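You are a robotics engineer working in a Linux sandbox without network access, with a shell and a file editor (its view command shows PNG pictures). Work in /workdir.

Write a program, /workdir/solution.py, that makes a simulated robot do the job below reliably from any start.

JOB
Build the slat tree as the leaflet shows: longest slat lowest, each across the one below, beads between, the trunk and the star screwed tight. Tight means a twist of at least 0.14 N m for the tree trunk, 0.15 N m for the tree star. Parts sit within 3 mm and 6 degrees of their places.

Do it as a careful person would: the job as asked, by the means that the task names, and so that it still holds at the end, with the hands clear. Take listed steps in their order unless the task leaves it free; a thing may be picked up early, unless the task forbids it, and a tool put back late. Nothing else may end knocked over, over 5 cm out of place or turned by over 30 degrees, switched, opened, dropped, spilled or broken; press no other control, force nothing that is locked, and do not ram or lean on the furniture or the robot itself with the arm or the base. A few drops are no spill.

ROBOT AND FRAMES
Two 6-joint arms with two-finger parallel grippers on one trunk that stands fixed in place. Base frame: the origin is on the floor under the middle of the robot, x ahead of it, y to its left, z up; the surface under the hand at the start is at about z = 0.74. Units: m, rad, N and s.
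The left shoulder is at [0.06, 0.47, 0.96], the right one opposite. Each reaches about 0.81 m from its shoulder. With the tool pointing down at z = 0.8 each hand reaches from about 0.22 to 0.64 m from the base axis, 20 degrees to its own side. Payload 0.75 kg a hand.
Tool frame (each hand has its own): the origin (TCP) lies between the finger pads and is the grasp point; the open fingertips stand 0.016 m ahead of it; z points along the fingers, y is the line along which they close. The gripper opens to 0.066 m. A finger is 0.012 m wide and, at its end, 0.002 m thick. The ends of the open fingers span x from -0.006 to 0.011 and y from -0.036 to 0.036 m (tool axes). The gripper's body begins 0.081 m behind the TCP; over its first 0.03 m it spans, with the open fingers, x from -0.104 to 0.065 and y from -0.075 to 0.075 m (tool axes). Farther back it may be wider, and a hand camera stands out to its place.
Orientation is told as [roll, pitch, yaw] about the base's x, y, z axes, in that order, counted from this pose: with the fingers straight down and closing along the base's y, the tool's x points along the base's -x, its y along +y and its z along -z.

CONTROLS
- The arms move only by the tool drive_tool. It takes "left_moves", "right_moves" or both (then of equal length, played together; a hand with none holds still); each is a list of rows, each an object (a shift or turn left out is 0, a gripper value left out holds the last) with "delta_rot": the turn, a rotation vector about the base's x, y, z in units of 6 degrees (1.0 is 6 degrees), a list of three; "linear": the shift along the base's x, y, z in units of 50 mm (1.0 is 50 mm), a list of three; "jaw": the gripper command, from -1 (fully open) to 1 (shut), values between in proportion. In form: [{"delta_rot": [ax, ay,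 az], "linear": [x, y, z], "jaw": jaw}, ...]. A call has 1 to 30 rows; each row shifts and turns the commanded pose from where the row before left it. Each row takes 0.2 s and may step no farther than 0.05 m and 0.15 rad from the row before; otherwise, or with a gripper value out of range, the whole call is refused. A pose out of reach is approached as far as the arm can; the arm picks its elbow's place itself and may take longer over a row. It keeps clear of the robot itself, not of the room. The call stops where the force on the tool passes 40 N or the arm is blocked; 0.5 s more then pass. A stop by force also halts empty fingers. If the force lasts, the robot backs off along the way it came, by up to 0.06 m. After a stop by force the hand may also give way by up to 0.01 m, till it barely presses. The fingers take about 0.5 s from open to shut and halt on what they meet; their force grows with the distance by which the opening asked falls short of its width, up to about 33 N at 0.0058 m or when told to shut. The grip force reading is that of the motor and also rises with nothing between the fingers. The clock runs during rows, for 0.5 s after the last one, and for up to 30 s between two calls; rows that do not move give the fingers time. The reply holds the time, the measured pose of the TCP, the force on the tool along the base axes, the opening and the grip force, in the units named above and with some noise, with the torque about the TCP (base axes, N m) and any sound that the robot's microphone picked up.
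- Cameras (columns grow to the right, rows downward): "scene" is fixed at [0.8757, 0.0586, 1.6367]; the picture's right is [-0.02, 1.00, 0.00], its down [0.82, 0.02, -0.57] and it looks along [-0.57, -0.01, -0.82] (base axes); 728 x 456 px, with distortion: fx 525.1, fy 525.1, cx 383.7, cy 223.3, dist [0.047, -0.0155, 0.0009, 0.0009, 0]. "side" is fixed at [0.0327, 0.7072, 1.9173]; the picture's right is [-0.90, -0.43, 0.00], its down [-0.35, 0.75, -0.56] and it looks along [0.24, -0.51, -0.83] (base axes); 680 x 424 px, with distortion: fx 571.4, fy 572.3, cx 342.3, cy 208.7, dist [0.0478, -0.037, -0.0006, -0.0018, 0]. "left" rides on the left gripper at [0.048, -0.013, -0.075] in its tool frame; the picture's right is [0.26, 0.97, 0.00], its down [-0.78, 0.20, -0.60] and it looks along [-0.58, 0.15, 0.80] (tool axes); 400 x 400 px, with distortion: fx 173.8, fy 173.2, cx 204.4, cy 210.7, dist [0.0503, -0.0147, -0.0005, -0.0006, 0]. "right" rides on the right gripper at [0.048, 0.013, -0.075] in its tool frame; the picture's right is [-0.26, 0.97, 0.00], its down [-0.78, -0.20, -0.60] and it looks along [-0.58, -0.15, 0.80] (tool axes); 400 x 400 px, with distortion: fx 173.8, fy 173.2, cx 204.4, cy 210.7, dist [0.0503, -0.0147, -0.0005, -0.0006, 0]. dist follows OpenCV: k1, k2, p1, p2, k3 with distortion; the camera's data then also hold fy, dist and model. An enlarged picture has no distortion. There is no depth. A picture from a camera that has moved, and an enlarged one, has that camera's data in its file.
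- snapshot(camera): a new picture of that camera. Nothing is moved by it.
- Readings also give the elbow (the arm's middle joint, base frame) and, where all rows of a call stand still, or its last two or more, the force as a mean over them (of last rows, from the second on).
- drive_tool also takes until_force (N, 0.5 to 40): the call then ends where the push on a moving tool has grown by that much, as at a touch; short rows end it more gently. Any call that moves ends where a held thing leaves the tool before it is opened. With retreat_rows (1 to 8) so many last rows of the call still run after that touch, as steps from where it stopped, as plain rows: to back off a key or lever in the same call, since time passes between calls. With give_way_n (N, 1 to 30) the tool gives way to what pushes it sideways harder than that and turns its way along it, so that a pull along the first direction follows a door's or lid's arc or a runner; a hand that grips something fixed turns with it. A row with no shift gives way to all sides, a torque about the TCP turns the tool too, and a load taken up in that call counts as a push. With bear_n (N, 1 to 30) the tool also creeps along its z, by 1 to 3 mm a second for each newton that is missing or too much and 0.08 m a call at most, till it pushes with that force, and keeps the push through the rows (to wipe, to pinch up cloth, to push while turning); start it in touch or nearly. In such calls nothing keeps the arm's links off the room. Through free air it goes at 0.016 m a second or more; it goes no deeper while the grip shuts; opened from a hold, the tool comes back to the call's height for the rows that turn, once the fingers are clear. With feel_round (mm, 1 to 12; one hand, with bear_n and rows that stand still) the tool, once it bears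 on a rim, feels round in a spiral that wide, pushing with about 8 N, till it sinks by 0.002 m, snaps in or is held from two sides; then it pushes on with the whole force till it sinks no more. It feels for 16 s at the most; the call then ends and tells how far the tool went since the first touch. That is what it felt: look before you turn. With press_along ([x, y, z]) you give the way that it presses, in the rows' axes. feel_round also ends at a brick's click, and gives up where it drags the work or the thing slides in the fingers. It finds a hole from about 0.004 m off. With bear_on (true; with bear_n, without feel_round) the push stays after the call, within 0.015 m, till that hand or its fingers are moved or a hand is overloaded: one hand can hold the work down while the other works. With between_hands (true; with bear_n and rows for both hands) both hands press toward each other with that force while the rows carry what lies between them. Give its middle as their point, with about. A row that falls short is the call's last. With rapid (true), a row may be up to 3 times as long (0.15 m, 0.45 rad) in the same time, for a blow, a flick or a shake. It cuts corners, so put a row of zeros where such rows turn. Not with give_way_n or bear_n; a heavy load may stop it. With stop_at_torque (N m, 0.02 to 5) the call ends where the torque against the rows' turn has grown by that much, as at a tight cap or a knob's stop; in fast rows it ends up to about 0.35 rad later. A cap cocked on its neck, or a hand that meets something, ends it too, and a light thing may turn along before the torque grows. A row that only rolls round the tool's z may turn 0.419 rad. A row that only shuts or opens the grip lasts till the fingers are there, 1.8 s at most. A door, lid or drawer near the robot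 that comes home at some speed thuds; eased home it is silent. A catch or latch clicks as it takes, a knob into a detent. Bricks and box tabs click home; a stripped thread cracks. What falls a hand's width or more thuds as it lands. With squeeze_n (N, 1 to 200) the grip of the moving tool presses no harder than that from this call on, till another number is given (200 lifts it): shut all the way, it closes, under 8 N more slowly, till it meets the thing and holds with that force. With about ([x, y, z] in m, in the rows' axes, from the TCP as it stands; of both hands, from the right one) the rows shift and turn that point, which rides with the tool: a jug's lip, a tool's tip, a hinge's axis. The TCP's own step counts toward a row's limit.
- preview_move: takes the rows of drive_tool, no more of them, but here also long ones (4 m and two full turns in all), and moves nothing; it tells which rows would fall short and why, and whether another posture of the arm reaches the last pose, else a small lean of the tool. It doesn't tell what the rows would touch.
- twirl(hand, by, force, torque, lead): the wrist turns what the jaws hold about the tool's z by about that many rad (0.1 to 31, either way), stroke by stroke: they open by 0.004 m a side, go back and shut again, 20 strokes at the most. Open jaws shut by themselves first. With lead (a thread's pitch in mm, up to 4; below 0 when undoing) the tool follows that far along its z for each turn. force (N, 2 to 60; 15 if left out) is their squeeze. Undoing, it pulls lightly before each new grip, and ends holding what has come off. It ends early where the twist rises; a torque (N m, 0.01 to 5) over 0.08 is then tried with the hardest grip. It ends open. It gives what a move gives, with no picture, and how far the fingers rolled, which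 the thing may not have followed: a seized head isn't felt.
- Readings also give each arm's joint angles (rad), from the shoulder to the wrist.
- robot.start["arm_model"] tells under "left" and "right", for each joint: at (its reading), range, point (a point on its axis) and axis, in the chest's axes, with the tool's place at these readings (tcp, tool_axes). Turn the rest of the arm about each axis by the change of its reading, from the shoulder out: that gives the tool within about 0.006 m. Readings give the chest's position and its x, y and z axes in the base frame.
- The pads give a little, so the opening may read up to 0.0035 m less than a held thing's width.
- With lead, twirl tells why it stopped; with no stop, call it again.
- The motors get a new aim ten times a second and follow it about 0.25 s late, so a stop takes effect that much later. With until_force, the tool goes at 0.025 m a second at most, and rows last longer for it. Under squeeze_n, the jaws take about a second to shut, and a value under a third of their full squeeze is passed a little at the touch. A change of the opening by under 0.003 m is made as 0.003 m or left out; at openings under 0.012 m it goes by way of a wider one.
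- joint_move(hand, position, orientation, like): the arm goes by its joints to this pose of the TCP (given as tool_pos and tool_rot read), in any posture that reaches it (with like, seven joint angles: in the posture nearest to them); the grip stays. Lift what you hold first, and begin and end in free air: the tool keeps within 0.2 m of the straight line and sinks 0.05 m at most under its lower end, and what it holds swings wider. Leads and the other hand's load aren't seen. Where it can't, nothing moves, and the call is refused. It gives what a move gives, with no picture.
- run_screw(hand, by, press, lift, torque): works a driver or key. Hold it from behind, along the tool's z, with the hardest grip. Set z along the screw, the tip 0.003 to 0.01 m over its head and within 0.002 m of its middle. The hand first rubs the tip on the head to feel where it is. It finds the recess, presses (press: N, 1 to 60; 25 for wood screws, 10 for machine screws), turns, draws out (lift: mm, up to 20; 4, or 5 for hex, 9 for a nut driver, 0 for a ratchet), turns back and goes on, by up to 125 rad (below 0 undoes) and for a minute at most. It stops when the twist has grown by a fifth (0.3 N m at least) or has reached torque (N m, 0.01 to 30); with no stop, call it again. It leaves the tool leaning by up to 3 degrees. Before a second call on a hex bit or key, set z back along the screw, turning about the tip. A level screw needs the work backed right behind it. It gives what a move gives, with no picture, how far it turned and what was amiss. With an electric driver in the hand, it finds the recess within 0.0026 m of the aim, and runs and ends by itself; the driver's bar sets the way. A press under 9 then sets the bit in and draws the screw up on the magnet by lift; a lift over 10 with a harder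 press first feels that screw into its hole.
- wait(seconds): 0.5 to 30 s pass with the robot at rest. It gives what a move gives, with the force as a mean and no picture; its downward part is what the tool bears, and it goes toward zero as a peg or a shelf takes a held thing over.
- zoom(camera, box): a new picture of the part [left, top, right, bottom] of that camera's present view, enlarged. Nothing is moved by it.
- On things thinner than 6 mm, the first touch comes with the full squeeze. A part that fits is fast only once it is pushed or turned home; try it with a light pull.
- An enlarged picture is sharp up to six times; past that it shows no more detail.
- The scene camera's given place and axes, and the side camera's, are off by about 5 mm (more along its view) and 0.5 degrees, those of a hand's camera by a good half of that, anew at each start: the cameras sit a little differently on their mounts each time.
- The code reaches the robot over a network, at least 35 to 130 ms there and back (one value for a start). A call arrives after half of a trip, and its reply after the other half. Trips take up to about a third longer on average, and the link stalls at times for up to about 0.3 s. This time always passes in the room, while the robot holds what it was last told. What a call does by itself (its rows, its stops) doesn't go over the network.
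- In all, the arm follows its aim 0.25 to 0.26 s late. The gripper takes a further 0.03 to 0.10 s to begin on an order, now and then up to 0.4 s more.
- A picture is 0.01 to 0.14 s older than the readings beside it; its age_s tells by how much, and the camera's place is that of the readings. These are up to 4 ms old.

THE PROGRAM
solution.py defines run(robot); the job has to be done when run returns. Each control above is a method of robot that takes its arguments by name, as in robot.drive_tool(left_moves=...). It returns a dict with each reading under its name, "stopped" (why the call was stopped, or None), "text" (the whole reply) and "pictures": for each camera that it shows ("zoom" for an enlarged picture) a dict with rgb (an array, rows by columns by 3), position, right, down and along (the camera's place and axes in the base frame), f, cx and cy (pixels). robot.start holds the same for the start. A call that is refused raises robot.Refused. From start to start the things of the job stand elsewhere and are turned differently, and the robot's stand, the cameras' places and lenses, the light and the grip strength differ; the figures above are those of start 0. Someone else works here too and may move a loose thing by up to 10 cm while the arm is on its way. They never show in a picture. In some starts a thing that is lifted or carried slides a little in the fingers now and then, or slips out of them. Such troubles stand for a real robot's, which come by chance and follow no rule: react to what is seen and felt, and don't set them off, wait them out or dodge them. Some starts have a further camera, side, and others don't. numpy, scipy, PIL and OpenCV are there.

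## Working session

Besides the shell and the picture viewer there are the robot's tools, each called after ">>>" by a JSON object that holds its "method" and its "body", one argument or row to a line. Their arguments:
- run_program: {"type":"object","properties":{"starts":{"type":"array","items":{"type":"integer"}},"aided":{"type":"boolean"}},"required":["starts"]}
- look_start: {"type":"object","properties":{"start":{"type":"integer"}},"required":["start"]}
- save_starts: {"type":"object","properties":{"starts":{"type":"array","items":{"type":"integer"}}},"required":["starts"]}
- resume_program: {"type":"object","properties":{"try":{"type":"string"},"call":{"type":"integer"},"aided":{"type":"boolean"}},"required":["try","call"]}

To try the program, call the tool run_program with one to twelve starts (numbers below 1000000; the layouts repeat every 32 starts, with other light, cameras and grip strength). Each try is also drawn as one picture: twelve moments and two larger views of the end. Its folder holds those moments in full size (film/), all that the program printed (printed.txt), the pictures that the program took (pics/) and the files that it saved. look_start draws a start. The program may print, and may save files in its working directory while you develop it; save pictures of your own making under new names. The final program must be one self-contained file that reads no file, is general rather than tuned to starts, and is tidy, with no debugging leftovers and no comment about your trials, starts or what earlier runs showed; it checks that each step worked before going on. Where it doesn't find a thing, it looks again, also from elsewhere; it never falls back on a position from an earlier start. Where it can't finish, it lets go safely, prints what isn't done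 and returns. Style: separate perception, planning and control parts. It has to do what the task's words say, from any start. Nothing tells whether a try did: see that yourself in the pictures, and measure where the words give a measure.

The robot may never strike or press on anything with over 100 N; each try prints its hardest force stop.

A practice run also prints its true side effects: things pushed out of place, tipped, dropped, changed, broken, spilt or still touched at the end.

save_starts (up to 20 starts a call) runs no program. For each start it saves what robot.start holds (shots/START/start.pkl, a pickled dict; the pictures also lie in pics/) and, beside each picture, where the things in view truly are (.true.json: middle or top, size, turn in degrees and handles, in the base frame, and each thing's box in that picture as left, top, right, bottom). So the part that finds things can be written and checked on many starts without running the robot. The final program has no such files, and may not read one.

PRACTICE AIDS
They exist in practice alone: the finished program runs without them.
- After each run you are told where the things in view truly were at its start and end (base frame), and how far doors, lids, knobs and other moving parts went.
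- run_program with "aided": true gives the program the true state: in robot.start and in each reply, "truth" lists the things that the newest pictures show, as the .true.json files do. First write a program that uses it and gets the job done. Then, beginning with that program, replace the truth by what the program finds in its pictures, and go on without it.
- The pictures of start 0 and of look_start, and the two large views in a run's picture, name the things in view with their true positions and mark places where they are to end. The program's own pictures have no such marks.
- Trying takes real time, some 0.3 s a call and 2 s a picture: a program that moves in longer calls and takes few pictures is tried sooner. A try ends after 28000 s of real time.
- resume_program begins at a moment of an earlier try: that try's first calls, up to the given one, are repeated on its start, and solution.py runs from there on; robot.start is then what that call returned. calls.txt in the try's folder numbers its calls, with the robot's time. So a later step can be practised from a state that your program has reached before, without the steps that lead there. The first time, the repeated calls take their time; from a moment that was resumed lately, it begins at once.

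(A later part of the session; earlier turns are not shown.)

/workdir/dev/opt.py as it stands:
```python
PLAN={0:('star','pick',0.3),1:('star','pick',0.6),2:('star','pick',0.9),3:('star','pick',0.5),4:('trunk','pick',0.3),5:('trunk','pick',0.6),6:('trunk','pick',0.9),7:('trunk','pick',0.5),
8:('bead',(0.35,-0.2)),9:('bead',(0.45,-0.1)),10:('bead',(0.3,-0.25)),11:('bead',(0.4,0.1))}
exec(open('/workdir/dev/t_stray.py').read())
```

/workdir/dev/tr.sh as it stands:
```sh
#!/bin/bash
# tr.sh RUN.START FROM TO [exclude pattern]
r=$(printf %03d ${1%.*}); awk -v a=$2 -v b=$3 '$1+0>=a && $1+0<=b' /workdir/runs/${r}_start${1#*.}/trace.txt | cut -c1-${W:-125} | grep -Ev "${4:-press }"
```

View /workdir/dev/a.png

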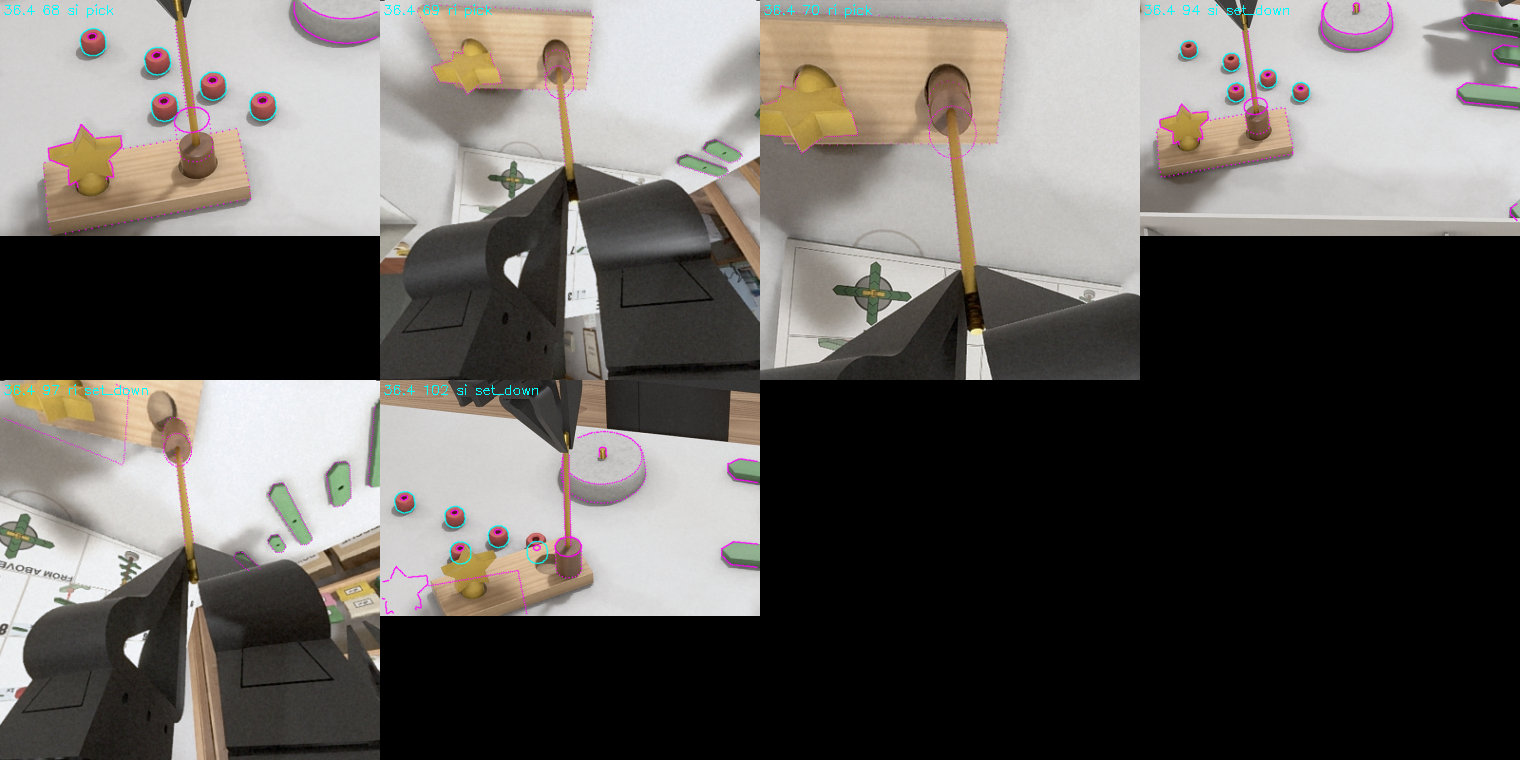

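```bash
cd /workdir; for s in 8 9 10 11; do echo == $s; W=130 dev/tr.sh 36.$s 28 400 "press |^ *[0-9]+ +[0-9]+ +\. |again " | head -40; done
```

```text
== 8
  28    53   = holder(3,4) base(3,4) slat90(3,3) slat140(3,3) slat190(3,2) slat65(3,2) slat115(3,2) slat165(3,3) bead(3,4) bead(3,
  28    53  place_base
  29    57   pick G(right bead lean0 off0 c0.00)
  38    71    holds (True, 0.0189)
  41    73    = ('gap 18.9', 'in hand', '[ 0.6  0.4 -0.2]', '[ 0.1 -0.8  0. ]')
  41    73   put_aside right
  41    73    set_down right
  56    96   pick G(right base lean15 off0 c0.13)
  66   110    holds (True, 0.007)
  69   111    = ('gap 7.0', 'in hand', '[-2.3  0.2 -0.7]', '[-0.3 -0.5  0.1]')
  69   111   set_down right
  81   128  pick G(right bead lean-35 off0 c0.31)
  92   145   holds (True, 0.0202)
  95   147     REFIT bead 0.8mm 0.6deg
  95   147   = ('gap 20.2', 'in hand', '[ 0.7  0.2 -3.3]', '[0.2 0.3 0.2]')
 102   166  SETBACK laid on its side
 102   166  recover 1
 102   166   look_again
 104   175    inspect_top
 114   175    = holder(3,4) base(3,4) slat90(3,3) slat140(3,3) slat190(3,3) slat65(3,2) slat115(3,3) slat165(3,4) bead(3,4) bead(3
 114   175  beads [('[ 352 -195  740]', False), ('[ 289 -219  740]', False), ('[ 412 -261  740]', False), ('[ 251 -200  740]', Fal
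 115   182  pick G(right bead lean0 off0 c0.00)
 118   186     REFIT bead 2.2mm 0.3deg
 121   189   SETBACK the bead is not where it was
 121   189  recover 2
 122   192   look_again
 124   199    inspect_top
 134   199    = holder(3,4) base(3,4) slat90(3,3) slat140(3,3) slat190(3,3) slat65(3,2) slat115(3,3) slat165(3,4) bead(3,4) bead(3
 134   199  beads [('[ 357 -193  750]', True), ('[ 289 -219  740]', False), ('[ 412 -261  740]', False), ('[ 251 -200  740]', Fals
 135   206  pick G(right bead lean-35 off0 c0.00)
 145   220   holds (True, 0.019)
 148   222   = ('gap 19.0', 'in hand', '[1.  0.1 0.6]', '[ 0.1  0.4 -0.1]')
== 9
  28    57   = base(3,4) slat90(3,3) slat115(3,3) slat190(3,3) slat165(3,3) bead(3,3) bead(3,4) bead(3,4) bead(3,4) slat65(3,3) sl
  28    57  place_base
  29    61   pick G(right bead lean0 off0 c0.00)
  38    76    holds (True, 0.019)
  41    78    = ('gap 19.0', 'in hand', '[2.6 0.2 0.3]', '[ 0.   1.7 -0. ]')
  41    78   put_aside right
  41    78    set_down right
  55   100   pick G(right bead lean0 off0 c0.00)
  64   114    holds (True, 0.0202)
  67   116    = ('gap 20.2', 'in hand', '[-1.6  0.   0.4]', '[ 0.1 -1.2  0. ]')
  67   116   put_aside right
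  67   116    set_down right
  81   138   pick G(right bead lean0 off0 c0.00)
  90   151    holds (True, 0.019)
  93   153    = ('gap 19.0', 'in hand', '[0.9 0.1 0.2]', '[ 0.3  0.3 -0. ]')
  93   153   put_aside right
  93   153    set_down right
 107   177   pick G(right bead lean0 off0 c0.00)
 116   191    holds (True, 0.0202)
 119   193    = ('gap 20.2', 'in hand', '[-2.4  0.1  0.3]', '[0.4 0.1 0. ]')
 119   193   put_aside right
 119   193    set_down right
 132   214   pick G(left base lean25 off0 c0.22)
 142   228    holds (True, 0.007)
 145   230    = ('gap 7.0', 'in hand', '[-0.1 -0.3  0.1]', '[ 0.4 -1.7 -0.2]')
 145   230   set_down left
 157   246  pick G(right bead lean-35 off0 c0.31)
 158   247   SETBACK the right hand has no free way
 158   247  recover 1
 158   247   look_again
 160   256    inspect_top
 170   256    = base(3,4) slat90(3,3) slat115(3,3) slat190(3,3) slat165(3,3) bead(3,3) bead(3,4) bead(3,4) bead(3,4) slat65(3,3) s
 170   256  pick G(right bead lean-35 off0 c0.31)
 179   273   holds (True, 0.0198)
 182   275   = ('gap 19.8', 'in hand', '[ 0.5  0.3 -3.4]', '[0.4 0.7 0.3]')
 188   291  SETBACK laid on its side
 188   291  recover 2
 188   291   look_again
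 190   299    inspect_top
 200   299    = base(3,4) slat90(3,3) slat115(3,3) slat190(3,3) slat165(3,3) bead(3,3) bead(3,4) bead(3,4) bead(3,4) slat65(3,3) s
== 10
  28    54   = holder(3,4) base(3,4) slat140(3,4) slat90(3,3) slat65(3,4) slat190(3,3) slat165(3,3) slat115(3,3) bead(3,4) bead(3,
  28    54  place_base
  29    57   pick G(left bead lean0 off0 c0.00)
  40    74    holds (True, 0.0192)
  43    76    = ('gap 18.9', 'in hand', '[ 3.5 -0.1  1.8]', '[-0.3  0.8 -0. ]')
  43    76   put_aside left
  43    76    set_down left
  58    98   pick G(right bead lean0 off0 c0.00)
  67   111    holds (True, 0.0199)
  70   113    = ('gap 19.9', 'in hand', '[ 1.6 -0.1  0. ]', '[ 0.3  0.2 -0. ]')
  70   113   put_aside right
  70   113    set_down right
  83   136   pick G(right bead lean15 off0 c0.13)
  92   149    holds (True, 0.0199)
  95   151    = ('gap 19.9', 'in hand', '[-0.2  0.   0.5]', '[ 0.3 -1.1 -0. ]')
  95   151   put_aside right
  95   151    set_down right
 108   176   pick G(left base lean25 off0 c0.22)
 112   180    SETBACK the base is not where it was
 112   180  recover 1
 112   180   look_again
 120   189    = holder(3,4) slat140(3,4) slat90(3,3) slat65(3,4) slat190(3,3) slat165(3,3) slat115(3,3) bead(3,4) bead(3,3) bead(3
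 120   189  place_base
 121   195   pick G(left base lean15 off0 c0.13)
 133   212    holds (True, 0.007)
 136   214    = ('gap 7.0', 'in hand', '[ 0.6 -0.   1.2]', '[0.  0.2 0.1]')
 136   214   set_down left
 148   229  pick G(right bead lean-35 off0 c0.31)
 149   230   SETBACK the right hand has no free way
 149   230  recover 1
 149   230   look_again
 151   238    inspect_top
 161   238    = holder(3,4) slat140(3,4) slat90(3,3) slat65(3,4) slat190(3,3) slat165(3,3) slat115(3,3) bead(3,4) bead(3,3) bead(3
 161   238  pick G(right bead lean-35 off0 c0.31)
 171   256   holds (True, 0.0189)
 174   258     REFIT bead 2.1mm 1.5deg
 174   258   = ('gap 18.9', 'in hand', '[ 1.9  0.  -1. ]', '[0.6 0.9 0.4]')
 181   278  SETBACK laid on its side
 181   278  recover 2
 181   278   look_again
== 11
  28    54   = holder(3,4) base(3,4) slat140(3,4) slat65(3,4) slat115(3,4) slat165(3,4) bead(3,4) bead(3,4) bead(3,4) bead(3,3) be
  28    54  place_base
  29    58   pick G(right base lean0 off0 c0.00)
  40    73    holds (True, 0.0071)
  43    75    = ('gap 7.1', 'in hand', '[ 0.2  0.1 -0.4]', '[-0.1 -0.6 -0. ]')
  43    75   set_down right
  55    90  pick G(right bead lean-35 off0 c0.31)
  65   106   holds (True, 0.0189)
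  68   108     REFIT bead 1.9mm 0.9deg
  68   108   = ('gap 18.9', 'in hand', '[ 0.5  0.1 -2.1]', '[0.5 0.9 0.3]')
  74   125  SETBACK laid on its side
  74   125  recover 1
  74   125   look_again
  76   134    inspect_top
  86   134    = holder(3,4) base(3,4) slat140(3,4) slat65(3,4) slat115(3,4) slat165(3,4) bead(3,4) bead(3,4) bead(3,4) bead(3,3) s
  86   134  beads [('[473  66 750]', True), ('[ 398 -184  740]', False), ('[ 349 -200  740]', False), ('[ 302 -269  740]', False),
  87   141  pick G(left bead lean15 off0 c0.00)
  91   147     REFIT bead 1.4mm 0.0deg
  97   157   holds (True, 0.0189)
 100   159   = ('gap 18.9', 'in hand', '[ 1.2  0.2 -0.7]', '[-0.   0.6 -0.1]')
```

```bash
cd /workdir; cat src/36_scene*
```

```text
# ======================================================================================
# Perception, 3: finding the kit's parts
# ======================================================================================

SHAPES = {'bead': bead_shape, 'base': base_shape, 'trunk': trunk_shape, 'star': star_shape, 'holder': holder_shape}
ZONE = np.array([[0.13, -0.42], [0.80, 0.42]])      # the part of the room that is searched
MOUNTING = spread(5, 0.5, 8, 0.5)                   # of a fixed camera
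ON_TABLE = spread(3, 5, 0.1, 0.05)
IN_POCKET = spread(1.5, 15, 0.3, 0.7)
ON_PIN = spread(0.3, 10, 1.5, 0.7)
ASTRAY = spread(3, 12, 1, 1)
SLID = np.r_[np.array([3, 0.3, 3]) * MM, np.array([0.5, 8.0, 0.5]) * DEG]       # between the pads, in tool axes
WRENCHED = np.r_[np.array([9, 1, 9]) * MM, np.array([4, 24, 3]) * DEG]
# A part that lies on its side, its underside facing along x.
ON_SIDE = {'bead': frame((BEAD_HEIGHT / 2, 0, BEAD_RADIUS), turn_y(-90 * DEG)),
           'trunk': frame((93 * MM, 0, 15 * MM), turn_y(-94 * DEG)),
           'star': frame((33 * MM, 0, 11 * MM), turn_y(-95 * DEG) @ turn_z(90 * DEG))}


class Blob:
    """A patch of one colour, laid on a level: its middle, length, width and direction."""

    def __init__(self, view, contour, z):
        pixels = contour[:, 0].astype(float)
        middle, sides, angle = cv2.minAreaRect(view.on_level(pixels, z)[:, :2].astype(np.float32) / MM)
        self.middle = np.array(middle) * MM
        ray = np.r_[self.middle, z] - view.camera.place()
        self.pixel = norm(ray) / view.lens.focal[0]
        self.length, self.width = max(sides) * MM + self.pixel, min(sides) * MM + self.pixel
        self.yaw = angle * DEG + (np.pi / 2 if sides[1] > sides[0] else 0)
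        self.smear = ray[:2] / max(-ray[2], 0.01)     # how far a unit of height is thrown along the level
        self.whole = view.lens.shows(pixels, 2).all()

    def smear_along(self, yaw):
        return abs(self.smear @ [np.cos(yaw), np.sin(yaw)])


def blobs(view, mask, z):
    contours = cv2.findContours(mask.astype(np.uint8), cv2.RETR_EXTERNAL, cv2.CHAIN_APPROX_SIMPLE)[0]
    found = [Blob(view, contour, z) for contour in contours if len(contour) >= 3]
    return [blob for blob in found if blob.whole and norm(blob.smear) < 2
            and (blob.middle > ZONE[0]).all() and (blob.middle < ZONE[1]).all()]


def resting(place, yaw=0.0, rise=0.0):
    return frame((place[0], place[1], TABLE_Z + rise), turn_z(yaw))


def slat_guesses(view, free):
    for blob in blobs(view, (view.maps['green'] > 0.45) & free, TABLE_Z + SLAT_HEIGHT / 2):
        length = blob.length - 0.7 * SLAT_HEIGHT * blob.smear_along(blob.yaw)
        width = blob.width - SLAT_HEIGHT * blob.smear_along(blob.yaw + np.pi / 2)
        if abs(width - SLAT_WIDTH) < 9 * MM:
            yield [(resting(blob.middle, blob.yaw), ON_TABLE, size) for size in SLAT_LENGTHS
                   if abs(size - 4 * MM - length) < 8 * MM + 0.06 * size]


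def bead_guesses(view, free):
    for blob in blobs(view, (view.maps['red'] > 0.5) & free, TABLE_Z + BEAD_HEIGHT / 2):
        if 12 * MM < blob.width < 27 * MM and 16 * MM < blob.length < (27 + 18 * norm(blob.smear)) * MM:
            yield [(resting(blob.middle), ON_TABLE, 0)] + [
                (resting(blob.middle - 3 * MM * blob.smear, yaw) @ ON_SIDE['bead'], spread(3, 15, 0.1), 0) for yaw in np.arange(6) * 30 * DEG]


def base_guesses(view, free):
    """The stone has no colour of its own, so each brass speck is tried as its stud."""
    red, green, blue = np.moveaxis(np.log(view.smooth + 6), -1, 0)
    brass = np.where(red > green - 0.02, np.minimum(green - blue, 3 * (2 * green - red - blue) + 0.2), 0)
    for blob in blobs(view, (brass > 0.2) & free, TABLE_Z + (BASE_HEIGHT + STUD_TOP) / 2):
        if 3 * MM < blob.width < 13 * MM and blob.length < (14 + 15 * norm(blob.smear)) * MM:
            around = np.r_[blob.middle, TABLE_Z + BASE_HEIGHT] + rings([(35 * MM, 0)], 16)
            if view.paint('stone', view.pixels(around)).mean() > 0.5:
                yield [(resting(blob.middle), ON_TABLE, 0)]


def holder_guesses(view, free):
    """The trunk and the star cut the board's picture, so it is sought as a rectangle, not as a patch."""
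    step = 4 * MM
    grid = np.stack(np.meshgrid(*[np.arange(*ends, step) for ends in ZONE.T], indexing='ij'), -1)
    pixels = view.pixels(np.dstack([grid, np.full(grid.shape[:2], TABLE_Z + 10 * MM)]))
    wood = view.paint('wood', pixels) * view.lens.shows(pixels) * sample(free.astype(np.float32), pixels)
    offsets, yaws = np.stack(np.meshgrid(*[np.arange(-26, 27) * step] * 2, indexing='ij'), -1), np.arange(0, np.pi, 6 * DEG)
    scores = []
    for yaw in yaws:
        outside = (np.abs(offsets @ turn_z(yaw)[:2, :2]) - [75 * MM, 30 * MM]).max(-1)
        core, ring = outside < 0, (outside > 8 * MM) & (outside < 22 * MM)
        scores.append(cv2.filter2D(wood, -1, (core / core.sum() - 2 * ring / ring.sum()).astype(np.float32)))
    k, i, j = np.unravel_index(np.argmax(scores), np.shape(scores))
    if scores[k][i, j] > 0.25:
        yield [(resting(grid[i, j], yaws[k]), spread(5, 5, 0.1, 0.05), 0)]


def best_by_colour(view, pieces, pose, reach, span):
    """Shifts a pose within a reach and turns it within a span, till its solids lie best on their colours."""
    steps = np.arange(-reach, reach + 1 * MM, 4 * MM)
    places = pose[:3, 3] + np.stack(np.meshgrid(steps, steps, [0]), -1).reshape(-1, 3)
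    yaws = np.arange(0, span, 5 * DEG)
    scores = np.zeros((len(yaws), len(places)))
    blur = 2.5 * MM * view.lens.focal[0] / norm(pose[:3, 3] - view.camera.place())
    for solid, solid_pose in pieces:
        corners = solid.coarse[np.linspace(0, len(solid.coarse) - 1, 8).astype(int)]
        points = carry(solid_pose, solid.middle + 0.7 * (corners - solid.middle)) - pose[:3, 3]
        paint = cv2.GaussianBlur(view.maps[solid.paint], (0, 0), blur)
        for k, yaw in enumerate(yaws):
            scores[k] += sample(paint, view.pixels(places[:, None] + points @ turn_z(yaw).T)).sum(1)
    k, i = np.unravel_index(scores.argmax(), scores.shape)
    return frame(places[i], turn_z(yaws[k]) @ pose[:3, :3])


def stray_guesses(view, free, kind):
    """The star or the trunk out of its pocket, standing or lying where there is yellow."""
    solids = [piece for piece in SHAPES[kind]() if isinstance(piece, Solid)]
    for attitude, height in ((np.eye(4), solids[-1].middle[2]), (ON_SIDE[kind], 7 * MM)):
        for blob in blobs(view, (view.maps['yellow'] > 0.4) & free, TABLE_Z + height):
            if (18 * MM < blob.width < 65 * MM and 35 * MM < blob.length < 0.12) if kind == 'star' else blob.length > 8 * blob.width > 0.02:
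                middle = resting(blob.middle)
                best = best_by_colour(view, [(solid, middle @ attitude) for solid in solids], middle, 36 * MM, 2 * np.pi)
                yield [(best @ attitude, ASTRAY, 0)]


class Scene:
    """What is known of the room, and the means to learn more from the cameras."""

    def __init__(self, robot, world):
        self.robot, self.world, self.footprints, self.clutter = robot, world, {}, np.zeros((0, 4))
        self.cameras = {hand.name: hand.camera for hand in world.hands}
        self.fixed = [name for name in robot.start['pictures'] if name not in self.cameras]
        for name in self.fixed:
            picture = robot.start['pictures'][name]
            deviations = spread(0.5, 0.1, 8, 0.05) if name == 'scene' else 1.5 * MOUNTING
            self.cameras[name] = world.enter(Camera(name, world.allot(deviations), given_pose(picture), None, picture))

    def release(self):
        """From afar a camera's errors can't be told from the parts' looks, so the scene camera is first taken as given."""
        self.world.shake(self.cameras['scene'], MOUNTING)
        for camera in (self.cameras[name] for name in self.fixed if name != 'scene'):
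            self.world.loosen(camera, 1.5 * MOUNTING)
        for thing in self.world.things:
            self.world.loosen(thing, spread(0.5, 0.3))

    def marks(self):
        """Points of the table on which parts have lain; with too few, also a patch under the hands."""
        marks = list(self.footprints.values())
        return np.vstack(marks if len(marks) > 3 else marks + [[(0.35, -0.2), (0.35, 0.2), (0.42, 0)]])

    def all(self, kind):
        return [thing for thing in self.world.things if thing.kind == kind]

    def loose(self, kind, length=0.0):
        """The things of a kind that lie about, the best confirmed first."""
        return sorted((thing for thing in self.all(kind) if thing.length == length and thing.parent is None),
                      key=lambda thing: -thing.credit)

    def snapshot(self, name):
        return View(self.cameras[name], self.robot.snapshot(camera=name)['pictures'][name])

    def close_up(self, name, point, radius):
        """An enlarged view of a ball, or None where that camera doesn't face it."""
        camera = self.cameras[name]
        seen = carry(inverse(camera.pose()), point)
        middle = camera.lens.pixels(seen)
        if seen[2] < 0.03 or not camera.lens.shows(middle, 8):
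            return None
        half = max(radius * camera.lens.focal[0] * norm(seen) / seen[2] ** 2, camera.lens.size.max() / 16)
        box = np.clip([middle - half, middle + half], 0, camera.lens.size).ravel()
        return View(camera, self.robot.zoom(camera=name, box=box.tolist())['pictures']['zoom'])

    def study(self, view):
        """Fits what is known to a view and tells how well each thing showed. If most are amiss, it may be the camera."""
        def count(sightings):
            known = [sighting for thing, sighting in sightings.items() if thing.parent is None and len(thing.witnesses) > 1]
            return sum(sighting.seen for sighting in known), sum(sighting.missing for sighting in known)

        for thing in self.world.things:
            self.world.loosen(thing, spread(0.05, 0.03))
        before = self.world.state()
        sightings = self.world.update(view, self.world.things)
        seen, missing = count(sightings)
        if missing > max(seen, 2):
            after, carrier = self.world.state(), view.camera.parent
            self.world.restore(before)
            columns = carrier.parent.columns if carrier else view.camera.columns
            self.world.covariance[columns, columns] += (ArmNode.SPREAD / 2 if carrier else MOUNTING) ** 2
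            again = self.world.update(view, self.world.things)
            if count(again)[0] > max(seen + 1, 2 * count(again)[1]):
                return again
            self.world.restore(after)
        return sightings

    def refit(self, views, sightings, thing, slack):
        """Gives slack to a thing that is amiss in a view, and keeps the outcome if the views together gain by it."""
        family, state = self.world.family(thing), self.world.state()
        before = {view: [sightings[view][member] for member in family] for view in views}
        amiss = [view for view in views if sightings[view][thing].amiss or verdict(before[view]) < 0]
        if amiss:
            self.world.loosen(thing, slack)
            after = {view: self.world.update(view, family) for view in amiss + [view for view in views if view not in amiss]}
            gain = sum(after[view][member].merit - sightings[view][member].merit for view in views for member in family)
            if gain > 11 and any(convincing(before[view], after[view].values()) for view in amiss):
                for view in views:
                    sightings[view].update(after[view])
            else:
                self.world.restore(state)

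    def measure(self, views, *wanted):
        """Studies views of one moment. Gives a verdict on each thing with what rides on it; one that bears it out will do.

        A camera's own hand's load, and wanted things with all that they are joined to, get slack if they are amiss.
        """
        views, roots = [view for view in views if view], [thing.root() for thing in wanted]
        sightings = {view: self.study(view) for view in views}
        for thing, sighting in (item for view in views for item in sightings[view].items()):
            thing.absences = 0 if sighting.seen else thing.absences + (sighting.points >= 15 and sighting.share < 0.25)
        for thing in self.world.things:
            if thing.root() in roots or (thing.held() and any(thing.parent is view.camera.parent for view in views)):
                for slack in [SLID / 3, SLID, WRENCHED] if thing.held() else [ON_PIN] if thing.mounted() else [spread(5, 5)]:
                    self.refit(views, sightings, thing, slack)
        verdicts = {thing: [0] + [verdict(sightings[view][member] for member in self.world.family(thing)) for view in views]
                    for thing in self.world.things}
        return {thing: max(values) or min(values) for thing, values in verdicts.items()}

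    def close_ups(self, names, point, radius):
        """Enlarged views from the cameras whose way to a point isn't barred by an arm."""
        around = point + rings([(radius / 3, -radius / 3), (radius / 3, radius / 3)], 4)
        return [self.close_up(name, point, radius) for name in names if self.world.behind_arms(self.cameras[name], around).mean() <= 0.5]

    def watch(self, names, point, radius, *wanted):
        return self.measure(self.close_ups(names, point, radius), *wanted)

    def relocate(self, view, thing, reach):
        """Seeks a thing, with all that rides on it, at any heading within some reach. Tells whether it is there."""
        family, state = self.world.family(thing), self.world.state()
        pieces = [(solid, member.pose()) for member in family for solid in member.solids if solid.paint != 'stone']
        self.world.reset(thing, best_by_colour(view, pieces, thing.local, reach, np.pi), None, ON_TABLE)
        found = verdict(self.world.update(view, family).values()) > 0
        if not found:
            self.world.restore(state)
        return found

    def trace_slats(self, views, base):
        """Measures the tree. A slat that doesn't show where it was may have been spun, and is tried at all headings."""
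        def merit(local):
            slat.local = local
            return max(25, sum(self.world.trial(view, slat)[0].merit for view in views if view))

        verdicts = self.measure(views, base)
        spun = [part for part in self.world.family(base) if part.kind == 'slat' and verdicts[part] < 0]
        for slat in spun + spun[:-1]:
            self.world.loosen(slat, spread(0, 5))
            slat.local = max([slat.local @ frame(axes=turn_z(yaw)) for yaw in np.arange(12) * 15 * DEG], key=merit)
        return self.measure(views, base) if spun else verdicts

    def take_stock(self, view):
        """Drops loose things that a view doesn't bear out, and adds those that it shows anew."""
        sightings = self.study(view)
        for thing, sighting in sightings.items():
            if sighting.seen:
                thing.credit = min(thing.credit + 1, 3)
                thing.witnesses.add(view.camera)
                if len(thing.witnesses) > 1 and thing.parent is None:
                    self.footprints[thing] = thing.balls()[:, :2]
            elif sighting.missing:
                gone = sighting.share < 0.25 and view.camera in thing.witnesses
                thing.credit -= 2 if gone or len(thing.witnesses) < 2 else 0.5
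            if thing.credit <= 0 and thing.parent is None and len(self.world.family(thing)) == 1:
                self.world.forget(thing)
        free = self.unexplained(view, [thing for thing, sighting in sightings.items() if not sighting.missing])
        for kind, guesses in (('holder', holder_guesses), ('base', base_guesses), ('slat', slat_guesses), ('bead', bead_guesses)):
            if kind in ('slat', 'bead') or not any(thing.credit > 1 for thing in self.all(kind)):
                for options in guesses(view, free):
                    self.adopt(view, kind, options, least=0.55 if kind == 'holder' else 0.7)
        for holder in self.loose('holder')[:1]:
            for kind, seat in (('star', STAR_SEAT), ('trunk', TRUNK_SEAT)):
                pockets = [(holder.pose() @ frame((side * POCKET_OFFSET, 0, seat)), IN_POCKET, 0) for side in (-1, 1)]
                if not self.all(kind) and not self.adopt(view, kind, pockets, least=0.55) and holder.credit > 2:
                    any(self.adopt(view, kind, options) for options in stray_guesses(view, free, kind))

    def note_clutter(self, view):
        """Keeps, as balls on the table, whatever has a colour and is no part of the kit."""
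        grid = np.stack(np.meshgrid(*[np.arange(*ends, 8 * MM) for ends in ZONE.T], [TABLE_Z + 8 * MM]), -1).reshape(-1, 3)
        pixels = view.pixels(grid)
        colours = sample(view.smooth, pixels)
        strange = sample(self.unexplained(view, self.world.things).astype(np.float32), pixels) > 0.9
        strange &= view.lens.shows(pixels) & (np.ptp(colours, axis=1) > 0.3 * colours.max(1) + 8)
        self.clutter = np.c_[grid[strange], np.full(strange.sum(), 8 * MM)]

    @staticmethod
    def unexplained(view, things):
        mask = np.ones(view.rgb.shape[:2], np.uint8)
        for thing in things:
            for solid in thing.solids:
                seen = carry(inverse(view.camera.pose()) @ thing.pose(), solid.coarse)
                if seen[:, 2].min() > 0.02:
                    cv2.fillConvexPoly(mask, cv2.convexHull(view.lens.pixels(seen).round().astype(np.int32)), 0)
        return cv2.erode(mask, np.ones((5, 5), np.uint8)) > 0

    def add(self, view, kind, parent, pose, deviations, length):
        shape = slat_shape(length) if kind == 'slat' else SHAPES[kind]()
        thing = self.world.enter(Thing(kind, shape, self.world.allot(np.zeros(6)), pose, parent, length))
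        if parent is None:
            self.world.sight(thing, view.camera)
        self.world.loosen(thing, deviations)
        return thing

    def adopt(self, view, kind, options, parent=None, least=0.7):
        """Tries guesses at one thing, each a pose, its spread and a length. Keeps and gives the best, if any fits."""
        best = None
        for pose, deviations, length in options:
            thing = self.add(view, kind, parent, pose, deviations, length)
            sighting, thing.local = self.world.trial(view, thing)
            share = sighting.share - 0.08 * thing.lying()
            if sighting.points >= 12 and share > least and (kind != 'slat' or thing.mounted() or sighting.ends == 2):
                best, least = (thing.local, deviations, length), share
            self.world.forget(thing)
            if least > 0.92:
                break
        if best is None:
            return None
        thing = self.add(view, kind, parent, *best)
        thing.witnesses.add(view.camera)
        self.world.update(view, [thing])
        return thing
```

```bash
cd /workdir; for s in 8 9 10 11; do echo == $s; tail -22 runs/036_start$s/trace.txt | cut -c1-130 | grep -v "again"; done; ls runs/036_start8
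```

```text
== 8
 121   189   . ri 0.0mm 0.0deg ho9 ba9 sl9? be9 be9 st8 tr9 BE5 0.4s
 121   189   SETBACK the bead is not where it was
 121   189  recover 2
 124   199    inspect_top
 130   199    . sc 0.3mm 0.0deg ho9 ba9 sl9 sl9 sl9 sl9 sl9 sl9 be9 be9 be9 be9 st9 tr9 be9 0.4s
 130   199    . si 0.3mm 0.0deg ho9 ba9 sl8? sl9? sl9? sl9? sl9? sl9? be9 be9 be9 be9 st9 tr9 be9 0.3s
 131   199    . scz 0.1mm 0.0deg ho9 ba9 sl9 sl9 sl9 sl9 be9 be9 be9 be9 st9 tr9 be9 0.2s
 132   199    . scz 0.3mm 0.0deg ho9 ba9 sl9 sl9 sl9 sl9 sl9 sl9 be9 tr9 be9 0.3s
 133   199    . scz 0.1mm 0.0deg ho9 ba9 sl9 sl9 sl9 be9 be9 be9 be9 st9 tr9 be9 0.3s
 134   199    . scz 0.1mm 0.0deg ho9 ba9 sl9 sl9 sl9 sl9 sl9 sl9 st9 tr9 0.3s
 134   199    = holder(3,4) base(3,4) slat90(3,3) slat140(3,3) slat190(3,3) slat65(3,2) slat115(3,3) slat165(3,4) bead(3,4) bead(3
 134   199  beads [('[ 357 -193  750]', True), ('[ 289 -219  740]', False), ('[ 412 -261  740]', False), ('[ 251 -200  740]', Fals
 135   206  pick G(right bead lean-35 off0 c0.00)
 138   211   . ri 0.6mm 0.1deg ho9 ba9 be9 be9 be9 0.1s
 139   211   . riz 0.5mm 0.1deg be9 0.1s
 141   214   . ri 0.4mm 0.1deg ba9 be9 be9 be9 0.1s
 145   220   holds (True, 0.019)
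 147   222   . ri 0.4mm 0.0deg ba9 be9 be9 be9 0.1s
 148   222   . riz 0.3mm 0.1deg be9 be9 0.1s
 148   222   = ('gap 19.0', 'in hand', '[1.  0.1 0.6]', '[ 0.1  0.4 -0.1]')
== 9
 207   314   . ri 0.0mm 0.0deg ho9 BE5 0.2s
 207   314   SETBACK the bead is not where it was
 207   314  recover 3
 210   326    inspect_top
 216   326    . sc 0.2mm 0.0deg ba9 sl9 sl9 sl9 sl9 be9 be9 be9 be9 sl8 sl9 ho9 st9 tr9 be8 0.3s
 216   326    . si 0.8mm 0.0deg ba9 sl9 sl9 sl9 sl9 be9 be9 be9 be9 sl9 sl9 ho9 st9 tr9 be9 0.3s
 217   326    . scz 0.2mm 0.0deg ba9 be9 be9 be9 be9 ho9 st8 tr9 be9 0.2s
 218   326    . scz 0.1mm 0.0deg ba9 sl9 sl9 sl9 sl9 be9 be9 be9 sl8 sl9 ho9 be9 0.3s
 219   326    . scz 0.1mm 0.0deg ba9 be9 be9 be9 be9 ho9 st8 tr9 be9 0.2s
 220   326    . scz 0.2mm 0.0deg ba9 sl9 sl9 sl9 sl9 be9 sl8 sl9 ho9 tr9 be9 0.2s
 220   326    = base(3,4) slat90(3,3) slat115(3,3) slat190(3,3) slat165(3,3) bead(3,3) bead(3,4) bead(3,4) bead(3,4) slat65(3,3) s
 220   326  beads [('[498 -10 750]', True), ('[ 490 -180  740]', False), ('[288  37 740]', False), ('[269   0 740]', False), ('[ 2
 221   332  pick G(left bead lean35 off0 c0.00)
 224   338   . le 0.7mm 0.3deg sl9 ho8 st7 tr9 be9 0.1s
 225   338   . lez 0.1mm 0.0deg ho9 be9 0.1s
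 227   341   . le 0.3mm 0.1deg sl9 ho8 ST3 be9 0.2s
 231   348   holds (True, 0.0188)
 233   350   . le 0.2mm 0.0deg sl9 ho9 st7 be9 0.1s
 234   350   . lez 0.2mm 0.0deg ho9 be8 0.1s
 234   350   = ('gap 18.8', 'in hand', '[ 1.9  0.  -1.4]', '[-0.1 -1.4 -0.2]')
== 10
 197   296   . ri 0.1mm 0.0deg sl9? sl8? sl9? sl9? sl9? sl9? be9 be9 be9 ba9 BE2 0.4s
 197   296   SETBACK the bead is not where it was
 197   296  recover 3
 199   303    inspect_top
 205   303    . sc 0.1mm 0.0deg ho9 sl9 sl9 sl9 sl9 sl9 sl9 be9 be9 be9 st8 tr9 be9 ba9 be9 0.3s
 205   303    . si 0.1mm 0.0deg ho9 sl9 sl9 sl9 sl9 sl9 sl9 be9 be9 be9 st9 tr9 be9 ba9 be9 0.3s
 206   303    . scz 0.1mm 0.0deg ho9 be9 be9 be9 st7 tr9 be9 ba9 be9 0.2s
 207   303    . scz 0.1mm 0.0deg ho9 sl9 sl9 sl9 sl9 sl9 sl9 be9 tr9 ba9 be9 0.2s
 208   303    . scz 0.1mm 0.0deg ho9 sl9 sl9 be9 be9 be9 st7 tr9 be9 ba9 be9 0.2s
 209   303    . scz 0.2mm 0.0deg ho9 sl9 sl9 sl9 sl9 sl9 sl9 be9 be9 tr9 be9 ba9 0.3s
 209   303    = holder(3,4) slat140(3,4) slat90(3,3) slat65(3,4) slat190(3,3) slat165(3,3) slat115(3,3) bead(3,4) bead(3,3) bead(3
 209   303  beads [('[ 329 -178  750]', True), ('[ 357 -224  740]', False), ('[ 447 -205  740]', False), ('[ 508 -165  740]', Fals
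 210   309  pick G(right bead lean0 off0 c0.00)
 213   313   . ri 0.6mm 0.1deg ho9 sl9? be9 be9 be9 ba9 be9 0.1s
 214   313   . riz 0.2mm 0.0deg be9 0.1s
 216   316   . ri 0.4mm 0.0deg be9 ba9 be9 0.1s
 220   322   holds (True, 0.0189)
 222   324   . ri 0.4mm 0.0deg be9 be9 be9 0.1s
 223   324   . riz 0.0mm 0.0deg be9 0.1s
 223   324   = ('gap 18.9', 'in hand', '[-0.7 -0.1 -0.1]', '[-0.   0.6  0. ]')
== 11
  74   125  SETBACK laid on its side
  74   125  recover 1
  76   134    inspect_top
  82   134    . sc 1.7mm 0.1deg ho9 ba9 sl9 sl8? sl9? sl9? be9 be9 be9 be9 st9 tr9 sl9? sl9 0.3s
  82   134    . si 0.3mm 0.0deg ho9 ba9 sl9 sl9 sl9 sl9 be9 be9 be9 be9 st9 tr9 sl9 sl9 BE5 0.6s
  83   134    . scz 0.6mm 0.0deg ho9 ba9 sl9 sl9 be9 be9 be9 be9 st8 tr9 sl9 sl9 be9 0.3s
  84   134    . scz 0.5mm 0.0deg ba9 sl9 sl9 sl9 sl9 tr9 sl9 sl9 be9 0.2s
  85   134    . scz 0.1mm 0.0deg ho9 ba9 sl9 sl8 sl9 sl9 be9 be9 be9 st8 tr9 sl9 sl9 be9 0.3s
  86   134    . scz 0.3mm 0.0deg ba9 sl9 sl9 sl9 sl9 tr9 sl9 sl9 be9 0.2s
  86   134    = holder(3,4) base(3,4) slat140(3,4) slat65(3,4) slat115(3,4) slat165(3,4) bead(3,4) bead(3,4) bead(3,4) bead(3,3) s
  86   134  beads [('[473  66 750]', True), ('[ 398 -184  740]', False), ('[ 349 -200  740]', False), ('[ 302 -269  740]', False),
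  87   141  pick G(left bead lean15 off0 c0.00)
  90   147   . le 0.7mm 0.2deg ho9 ba9 sl9 sl9 st9 tr9 sl9 sl9 be6 0.3s
  91   147   . lez 0.0mm 0.0deg sl9 BE2 0.2s
  91   147     REFIT bead 1.4mm 0.0deg
  93   150   . le 0.8mm 0.0deg ho9 ba9 sl9 sl9 st9 tr9 sl9 sl9 be9 0.3s
  97   157   holds (True, 0.0189)
  99   159   . le 0.3mm 0.1deg ho9 ba9 sl9 sl9 st9 tr9 sl9 sl9 be9 0.3s
 100   159   . lez 0.1mm 0.0deg be9 0.1s
 100   159   = ('gap 18.9', 'in hand', '[ 1.2  0.2 -0.7]', '[-0.   0.6 -0.1]')
calls.txt
film
film.png
log_00.pkl
log_01.pkl
pics
printed.txt
solution.py
start.pkl
state_0000.pkl
state_0028.pkl
state_0081.pkl
state_0102.pkl
state_0114.pkl
state_0121.pkl
state_0134.pkl
trace.txt
```

```bash
cd /workdir; rm -rf runs/036_*/pics; cat dev/rs.py; cat dev/show.py | head -60; cat dev/y1.py; ls runs/033_start140 runs/032_start12* | head -30
```

```text
"""offline: restore a job's state from a run and get at its logged pictures"""
from lib import *
def folder(n):
    a,_,b=str(n).partition('.');return glob.glob('/workdir/runs/%03d_start%s'%(int(a),b or '*'))[0]
def job_at(run,n):
    class Un(pickle.Unpickler):
        def persistent_load(s,p): return None if p=='robot' else globals()[p[2:]]
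        def find_class(s,m,n):
            return globals()[n] if n in globals() and not m.startswith(('numpy','collections')) else super().find_class(m,n)
    name,d=Un(open(folder(run)+'/state_%04d.pkl'%n,'rb')).load()
    job=Job.__new__(Job);job.__dict__.update(d);return job
def log(run):
    return {e['n']:e for f in sorted(glob.glob(folder(run)+'/log_*.pkl')) for e in pickle.load(open(f,'rb'))}
def view_at(job,L,n):
    m=max(k for k in L if k<n and L[k]['kind']=='move')
    for h in job.hands: h.take_reply(L[m]['r'])
    return View(job.scene.cameras[L[n]['cam']],L[n]['pic'])
from lib import *
def recon(D,e):
    """Filter-like object with the poses logged at a picture."""
    W=Filter();shp=dict(bead=bead_shape,base=base_shape,trunk=trunk_shape,star=star_shape,holder=holder_shape)
    for k,L,p in e['things']: W.things.append(Thing(k,slat_shape(L) if k=='slat' else shp[k](),None,p,None,L))
    c=Camera(e['cam'],None,e['campose'],None,e['pic']);c.white=e['white']
    class H: pass
    for p,g in e['tools']:
        h=H();h.tool=None;h.fingers=[Thing('finger',finger_shape(s),None,p@frame((0,s*g/2,0))) for s in(-1,1)];W.hands.append(h)
    return W,View(c,e['pic'])
if __name__=='__main__':
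    D=load(sys.argv[1]);tags=sys.argv[2].split(',');P=[e for e in D['log'] if e['kind']=='pic' and 'things' in e and (e['tag'] in tags or str(e['n']) in tags)]
    ims=[]
    for e in P:
        W,v=recon(D,e);ims.append(overlay(W,v,things=[] if 'raw' in sys.argv else None,fingers='f' in sys.argv))
    print(len(ims));sheet(ims,size=int(__import__('os').environ.get('S',330)),cols=int(sys.argv[3]) if len(sys.argv)>3 else 4,labels=['%s %s %d'%(e['cam'],e['tag'],e['n']) for e in P])

# ---- dev wrapper: logging only ----
import pickle,time,traceback,os
np.set_printoptions(precision=1,suppress=True,linewidth=200)
LOG=[];REPLAY=None;STOP=None;RESUME=None;HOOK=None
import glob,io,sys
if os.path.exists('/workdir/dev/opt.py'): exec(open('/workdir/dev/opt.py').read())
def folder(n):
    a,_,b=str(n).partition('.');return glob.glob('/workdir/runs/%03d_start%s'%(int(a),b or '*'))[0]
class Halt(BaseException): pass
class Spy:
    def __init__(s,r):
        s.r=r;s.start=r.start;s.Refused=r.Refused;s.tag='';s.n=0;s.old=[];s.clock=0;s.depth=0;s.out=open('trace.txt','w');s.truth=None;s.skip=None
        if REPLAY:
            d=folder(REPLAY[0]);s.start=pickle.load(open(d+'/start.pkl','rb'))
            s.old=[e for f in sorted(glob.glob(d+'/log_*.pkl')) for e in pickle.load(open(f,'rb'))];s.old=([None]*(s.old[0]['n']-1)+s.old)[:REPLAY[1]]
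    def say(s,*a): print('%4d %5.0f %s'%(s.n,s.clock,' '*s.depth),*a,file=s.out,flush=True)
    def __getattr__(s,n):
        def f(**k):
            if s.n<len(s.old):
                e=s.old[s.n];assert (e['kind']=='pic')==(n in('snapshot','zoom')),(s.n,n)
                r=e['r'] if e['kind']=='move' else dict(pictures={'zoom' if n=='zoom' else k['camera']:e['pic']},truth=e['truth'])
                if s.n==len(s.old)-1: s.say('-- live from here')
            else: r=getattr(s.r,n)(**k)
            s.n+=1;s.clock=r.get('clock',s.clock)
            if n in('snapshot','zoom'): LOG.append(dict(kind='pic',tag=s.tag,cam=k['camera'],pic=list(r['pictures'].values())[0],truth=r.get('truth'),n=s.n));s.truth=r.get('truth')
            else:
                LOG.append(dict(kind='move',tag=s.tag,call=n,args=k,r={a:b for a,b in r.items() if a!='pictures'},n=s.n))
                odd=[l for l in r['text'].split('\n') if any(w in l.lower() for w in('sound','heard','thud','click','crack','short'))]
                if r['stopped'] or odd: s.say('!!',r['stopped'],odd)
            return r
        return f
def label(x):
    if isinstance(x,Hand): return x.name
    if isinstance(x,Thing): return x.kind+('%d'%round(x.length/MM) if x.length else '')
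    if isinstance(x,Grasp): return 'G(%s %s lean%.0f off%.0f c%.2f)'%(x.hand.name,label(x.thing),x.style[1]/DEG,x.style[2]/MM,x.cost)
    if isinstance(x,(float,np.floating)): return '%.3g'%x
    if isinstance(x,(int,str,bool,np.bool_)): return str(x)
    if isinstance(x,np.ndarray) and x.shape==(4,4): return str((x[:3,3]/MM).round().astype(int))
    return ''
NAMES={'tree slat':'slat','barrel bead':'bead','cast stone base':'base','tree trunk':'trunk','tree star':'star','trunk holder':'holder'}
def instrument(spy,job):
    def wrapm(cls,name,after=None):
        g=getattr(cls,name)
        def f(self,*a,**k):
            spy.say(name,*[l for l in map(label,a) if l]);spy.depth+=1;old=spy.tag;spy.tag=name
            try:
                r=g(self,*a,**k)
                if after: spy.say('=',after(self,a,r))
                return r
            except Setback as e:
                if not hasattr(e,'said'): e.said=1;spy.say('SETBACK',e)
                raise
            finally: spy.depth-=1;spy.tag=old
        setattr(cls,name,f)
    inv=lambda s,a,r:' '.join('%s(%d,%d)'%(label(t),t.credit,len(t.witnesses)) for t in s.world.things)
    for n in 'survey look_again'.split(): wrapm(Job,n,inv)
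    for n in 'recover inspect_top check_slats locate_tree place_base set_trunk screw_trunk add_layer square set_star screw_star check_tree clear_hands put_aside'.split():
        if hasattr(Job,n): wrapm(Job,n)
    def wrapq(cls,name,after):
        g=getattr(cls,name)
        def f(self,*a,**k):
            r=g(self,*a,**k);spy.say(name,after(self,a,r));return r
        setattr(cls,name,f)
    wrapm(Skills,'pick',lambda s,a,r:('gap %.1f'%(a[0].hand.gap/MM),'in hand',str((a[0].thing.local[:3,3]-a[0].grip[:3,3])/MM),str(turn_vector(a[0].thing.local[:3,:3]@a[0].grip[:3,:3].T)/DEG)))
    for n in 'set_down thread hold_down regrip draw'.split(): wrapm(Skills,n)
    wrapm(Skills,'wrench',lambda s,a,r:r)
    wrapq(Skills,'line_up',lambda s,a,r:(r,str(a[0].miss(a[1](0),a[0].load().local[:3,3])/MM)))
    def wraps(name,after):
        g=getattr(Skills,name)
        def f(*a):
            r=g(*a);spy.say(name,after(a,r));return r
        setattr(Skills,name,staticmethod(f))
    wraps('stroke',lambda a,r:(r,a[0].twist,'q6 %.2f'%a[0].arm.read[5],'z %.1f'%(a[1].local[2,3]/MM)))
    wraps('spin',lambda a,r:(r,a[0].twist,'gap %.1f'%(a[0].gap/MM),'z %.1f'%(job.trunk.local[2,3]/MM)))
    wrapq(Hand,'press',lambda s,a,r:'%s %s lag %s z %.1f'%(s.name,a[0]/MM,s.lag/MM,(s.load() or s.tool).place()[2]/MM))
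    wrapq(Hand,'roll',lambda s,a,r:'%.2f %s %s q6 %.2f'%(a[0],r,s.twist,s.arm.read[5]))
    wrapq(Scene,'relocate',lambda s,a,r:r)
    wrapq(Skills,'enter',lambda s,a,r:(r,str((a[0].load().place()-a[2].point())/MM)))
    wrapq(Job,'measure_slats',lambda s,a,r:str(np.array([s.askew(k) for k in range(2,len(s.stack),2)])/DEG))
    wrapq(Hand,'holds',lambda s,a,r:(r,s.gap))
    def record(view,sightings):
        W=job.world;e=view.entry
        if e and e['kind']=='pic':
            e.update(campose=view.camera.pose(),white=view.camera.white,things=[(t.kind,t.length,t.pose()) for t in W.things],tools=[(h.pose(),h.gap) for h in W.hands])
    v0=View.__init__
    def vinit(self,*a): v0(self,*a);self.entry=LOG[-1] if LOG else None
    View.__init__=vinit
    g0=Scene.study
    def study(self,view):
        t0=time.process_time();b=view.camera.pose();S=g0(self,view);d=inverse(b)@view.camera.pose();record(view,S)
        spy.say('. %s%s %.1fmm %.1fdeg'%(view.camera.name[:2],'z' if view.lens.distortion is None else '',norm(d[:3,3])/MM,norm(turn_vector(d[:3,:3]))/DEG),' '.join('%s%d%s'%(t.kind[:2].upper() if q.missing else t.kind[:2],min(9,q.share*10),'' if q.missing else '!' if q.amiss else '' if q.seen else '?') for t,q in S.items() if q.points>=8),'%.1fs'%(time.process_time()-t0))
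        return S
    Scene.study=study
    for n in('measure','take_stock'):
        def mk(g):
            def f(self,view,*a):
                r=g(self,view,*a)
                for v in (view if isinstance(view,list) else [view]):
                    if v: record(v,None)
                return r
            return f
        setattr(Scene,n,mk(getattr(Scene,n)))
    p0=Job.attempt
    def attempt(self,name,step):
        if STOP and STOP in name: raise Halt()
        with open('state_%04d.pkl'%spy.n,'wb') as f: Pk(f).dump((name,job.__dict__))
        def traced():
            try: step()
            except Setback as e:
                if not hasattr(e,'said'): spy.say('SETBACK',e)
                raise
            except Exception: spy.say('CRASH',traceback.format_exc()[-1500:]);print('CRASH');raise
        return p0(self,name,traced)
    Job.attempt=attempt
    r0=Scene.refit
    def refit(self,views,S,thing,slack):
        p=thing.pose();r0(self,views,S,thing,slack);d=inverse(p)@thing.pose()
        if norm(d[:3,3])>1e-6: spy.say('  REFIT',label(thing),'%.1fmm %.1fdeg'%(norm(d[:3,3])/MM,norm(turn_vector(d[:3,:3]))/DEG))
    Scene.refit=refit
    g1=Filter.update
    def update(self,view,things):
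        S=g1(self,view,things)
        if 'refit' in(sys._getframe(1).f_code.co_name,sys._getframe(2).f_code.co_name) and any(q.points>=8 for q in S.values()): spy.say('  again',view.camera.name[:2],' '.join('%s%d%s(%d)'%(t.kind[:2].upper() if q.missing else t.kind[:2],min(9,q.share*10),'!'*(q.amiss and not q.missing),q.merit) for t,q in S.items() if q.points>=8))
        return S
    Filter.update=update
class Pk(pickle.Pickler):
    def persistent_id(s,o):
        if isinstance(o,Spy): return 'robot'
        if isinstance(o,type) and globals().get(o.__name__) is o and o.__module__==__name__: return 'c:'+o.__name__
def restore(spy,run,n):
    class Un(pickle.Unpickler):
        def persistent_load(s,p): return spy if p=='robot' else globals()[p[2:]]
    name,d=Un(open(folder(run)+'/state_%04d.pkl'%n,'rb')).load()
    job=Job.__new__(Job);job.__dict__.update(d);spy.n=n
    return job
def run(robot):
    spy=Spy(robot);t0=time.time()
    try:
        job=restore(spy,*RESUME) if RESUME else Job(spy)
        instrument(spy,job)
        if HOOK: HOOK(job,spy)
        job.run()
    except Halt: print('halted')
    except Exception: print(traceback.format_exc()[-900:])
    finally:
        print('calls',spy.n,'sim %.0f'%spy.clock,'real %.0f'%(time.time()-t0),'cpu %.0f'%time.process_time())
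        LOG[:]=[shrink(e) for e in LOG]
        pickle.dump(spy.start,open('start.pkl','wb'))
        for k in range(0,len(LOG),120): pickle.dump(LOG[k:k+120],open('log_%02d.pkl'%(k//120),'wb'))
def shrink(e): return e
runs/032_start122:
calls.txt
film
film.png
log_00.pkl
log_01.pkl
log_02.pkl
log_03.pkl
log_04.pkl
log_05.pkl
log_06.pkl
log_07.pkl
printed.txt
solution.py
start.pkl
state_0000.pkl
state_0027.pkl
state_0054.pkl
state_0103.pkl
state_0191.pkl
state_0240.pkl
state_0282.pkl
state_0326.pkl
state_0371.pkl
state_0417.pkl
state_0435.pkl
state_0452.pkl
state_0469.pkl
state_0514.pkl
state_0556.pkl
```

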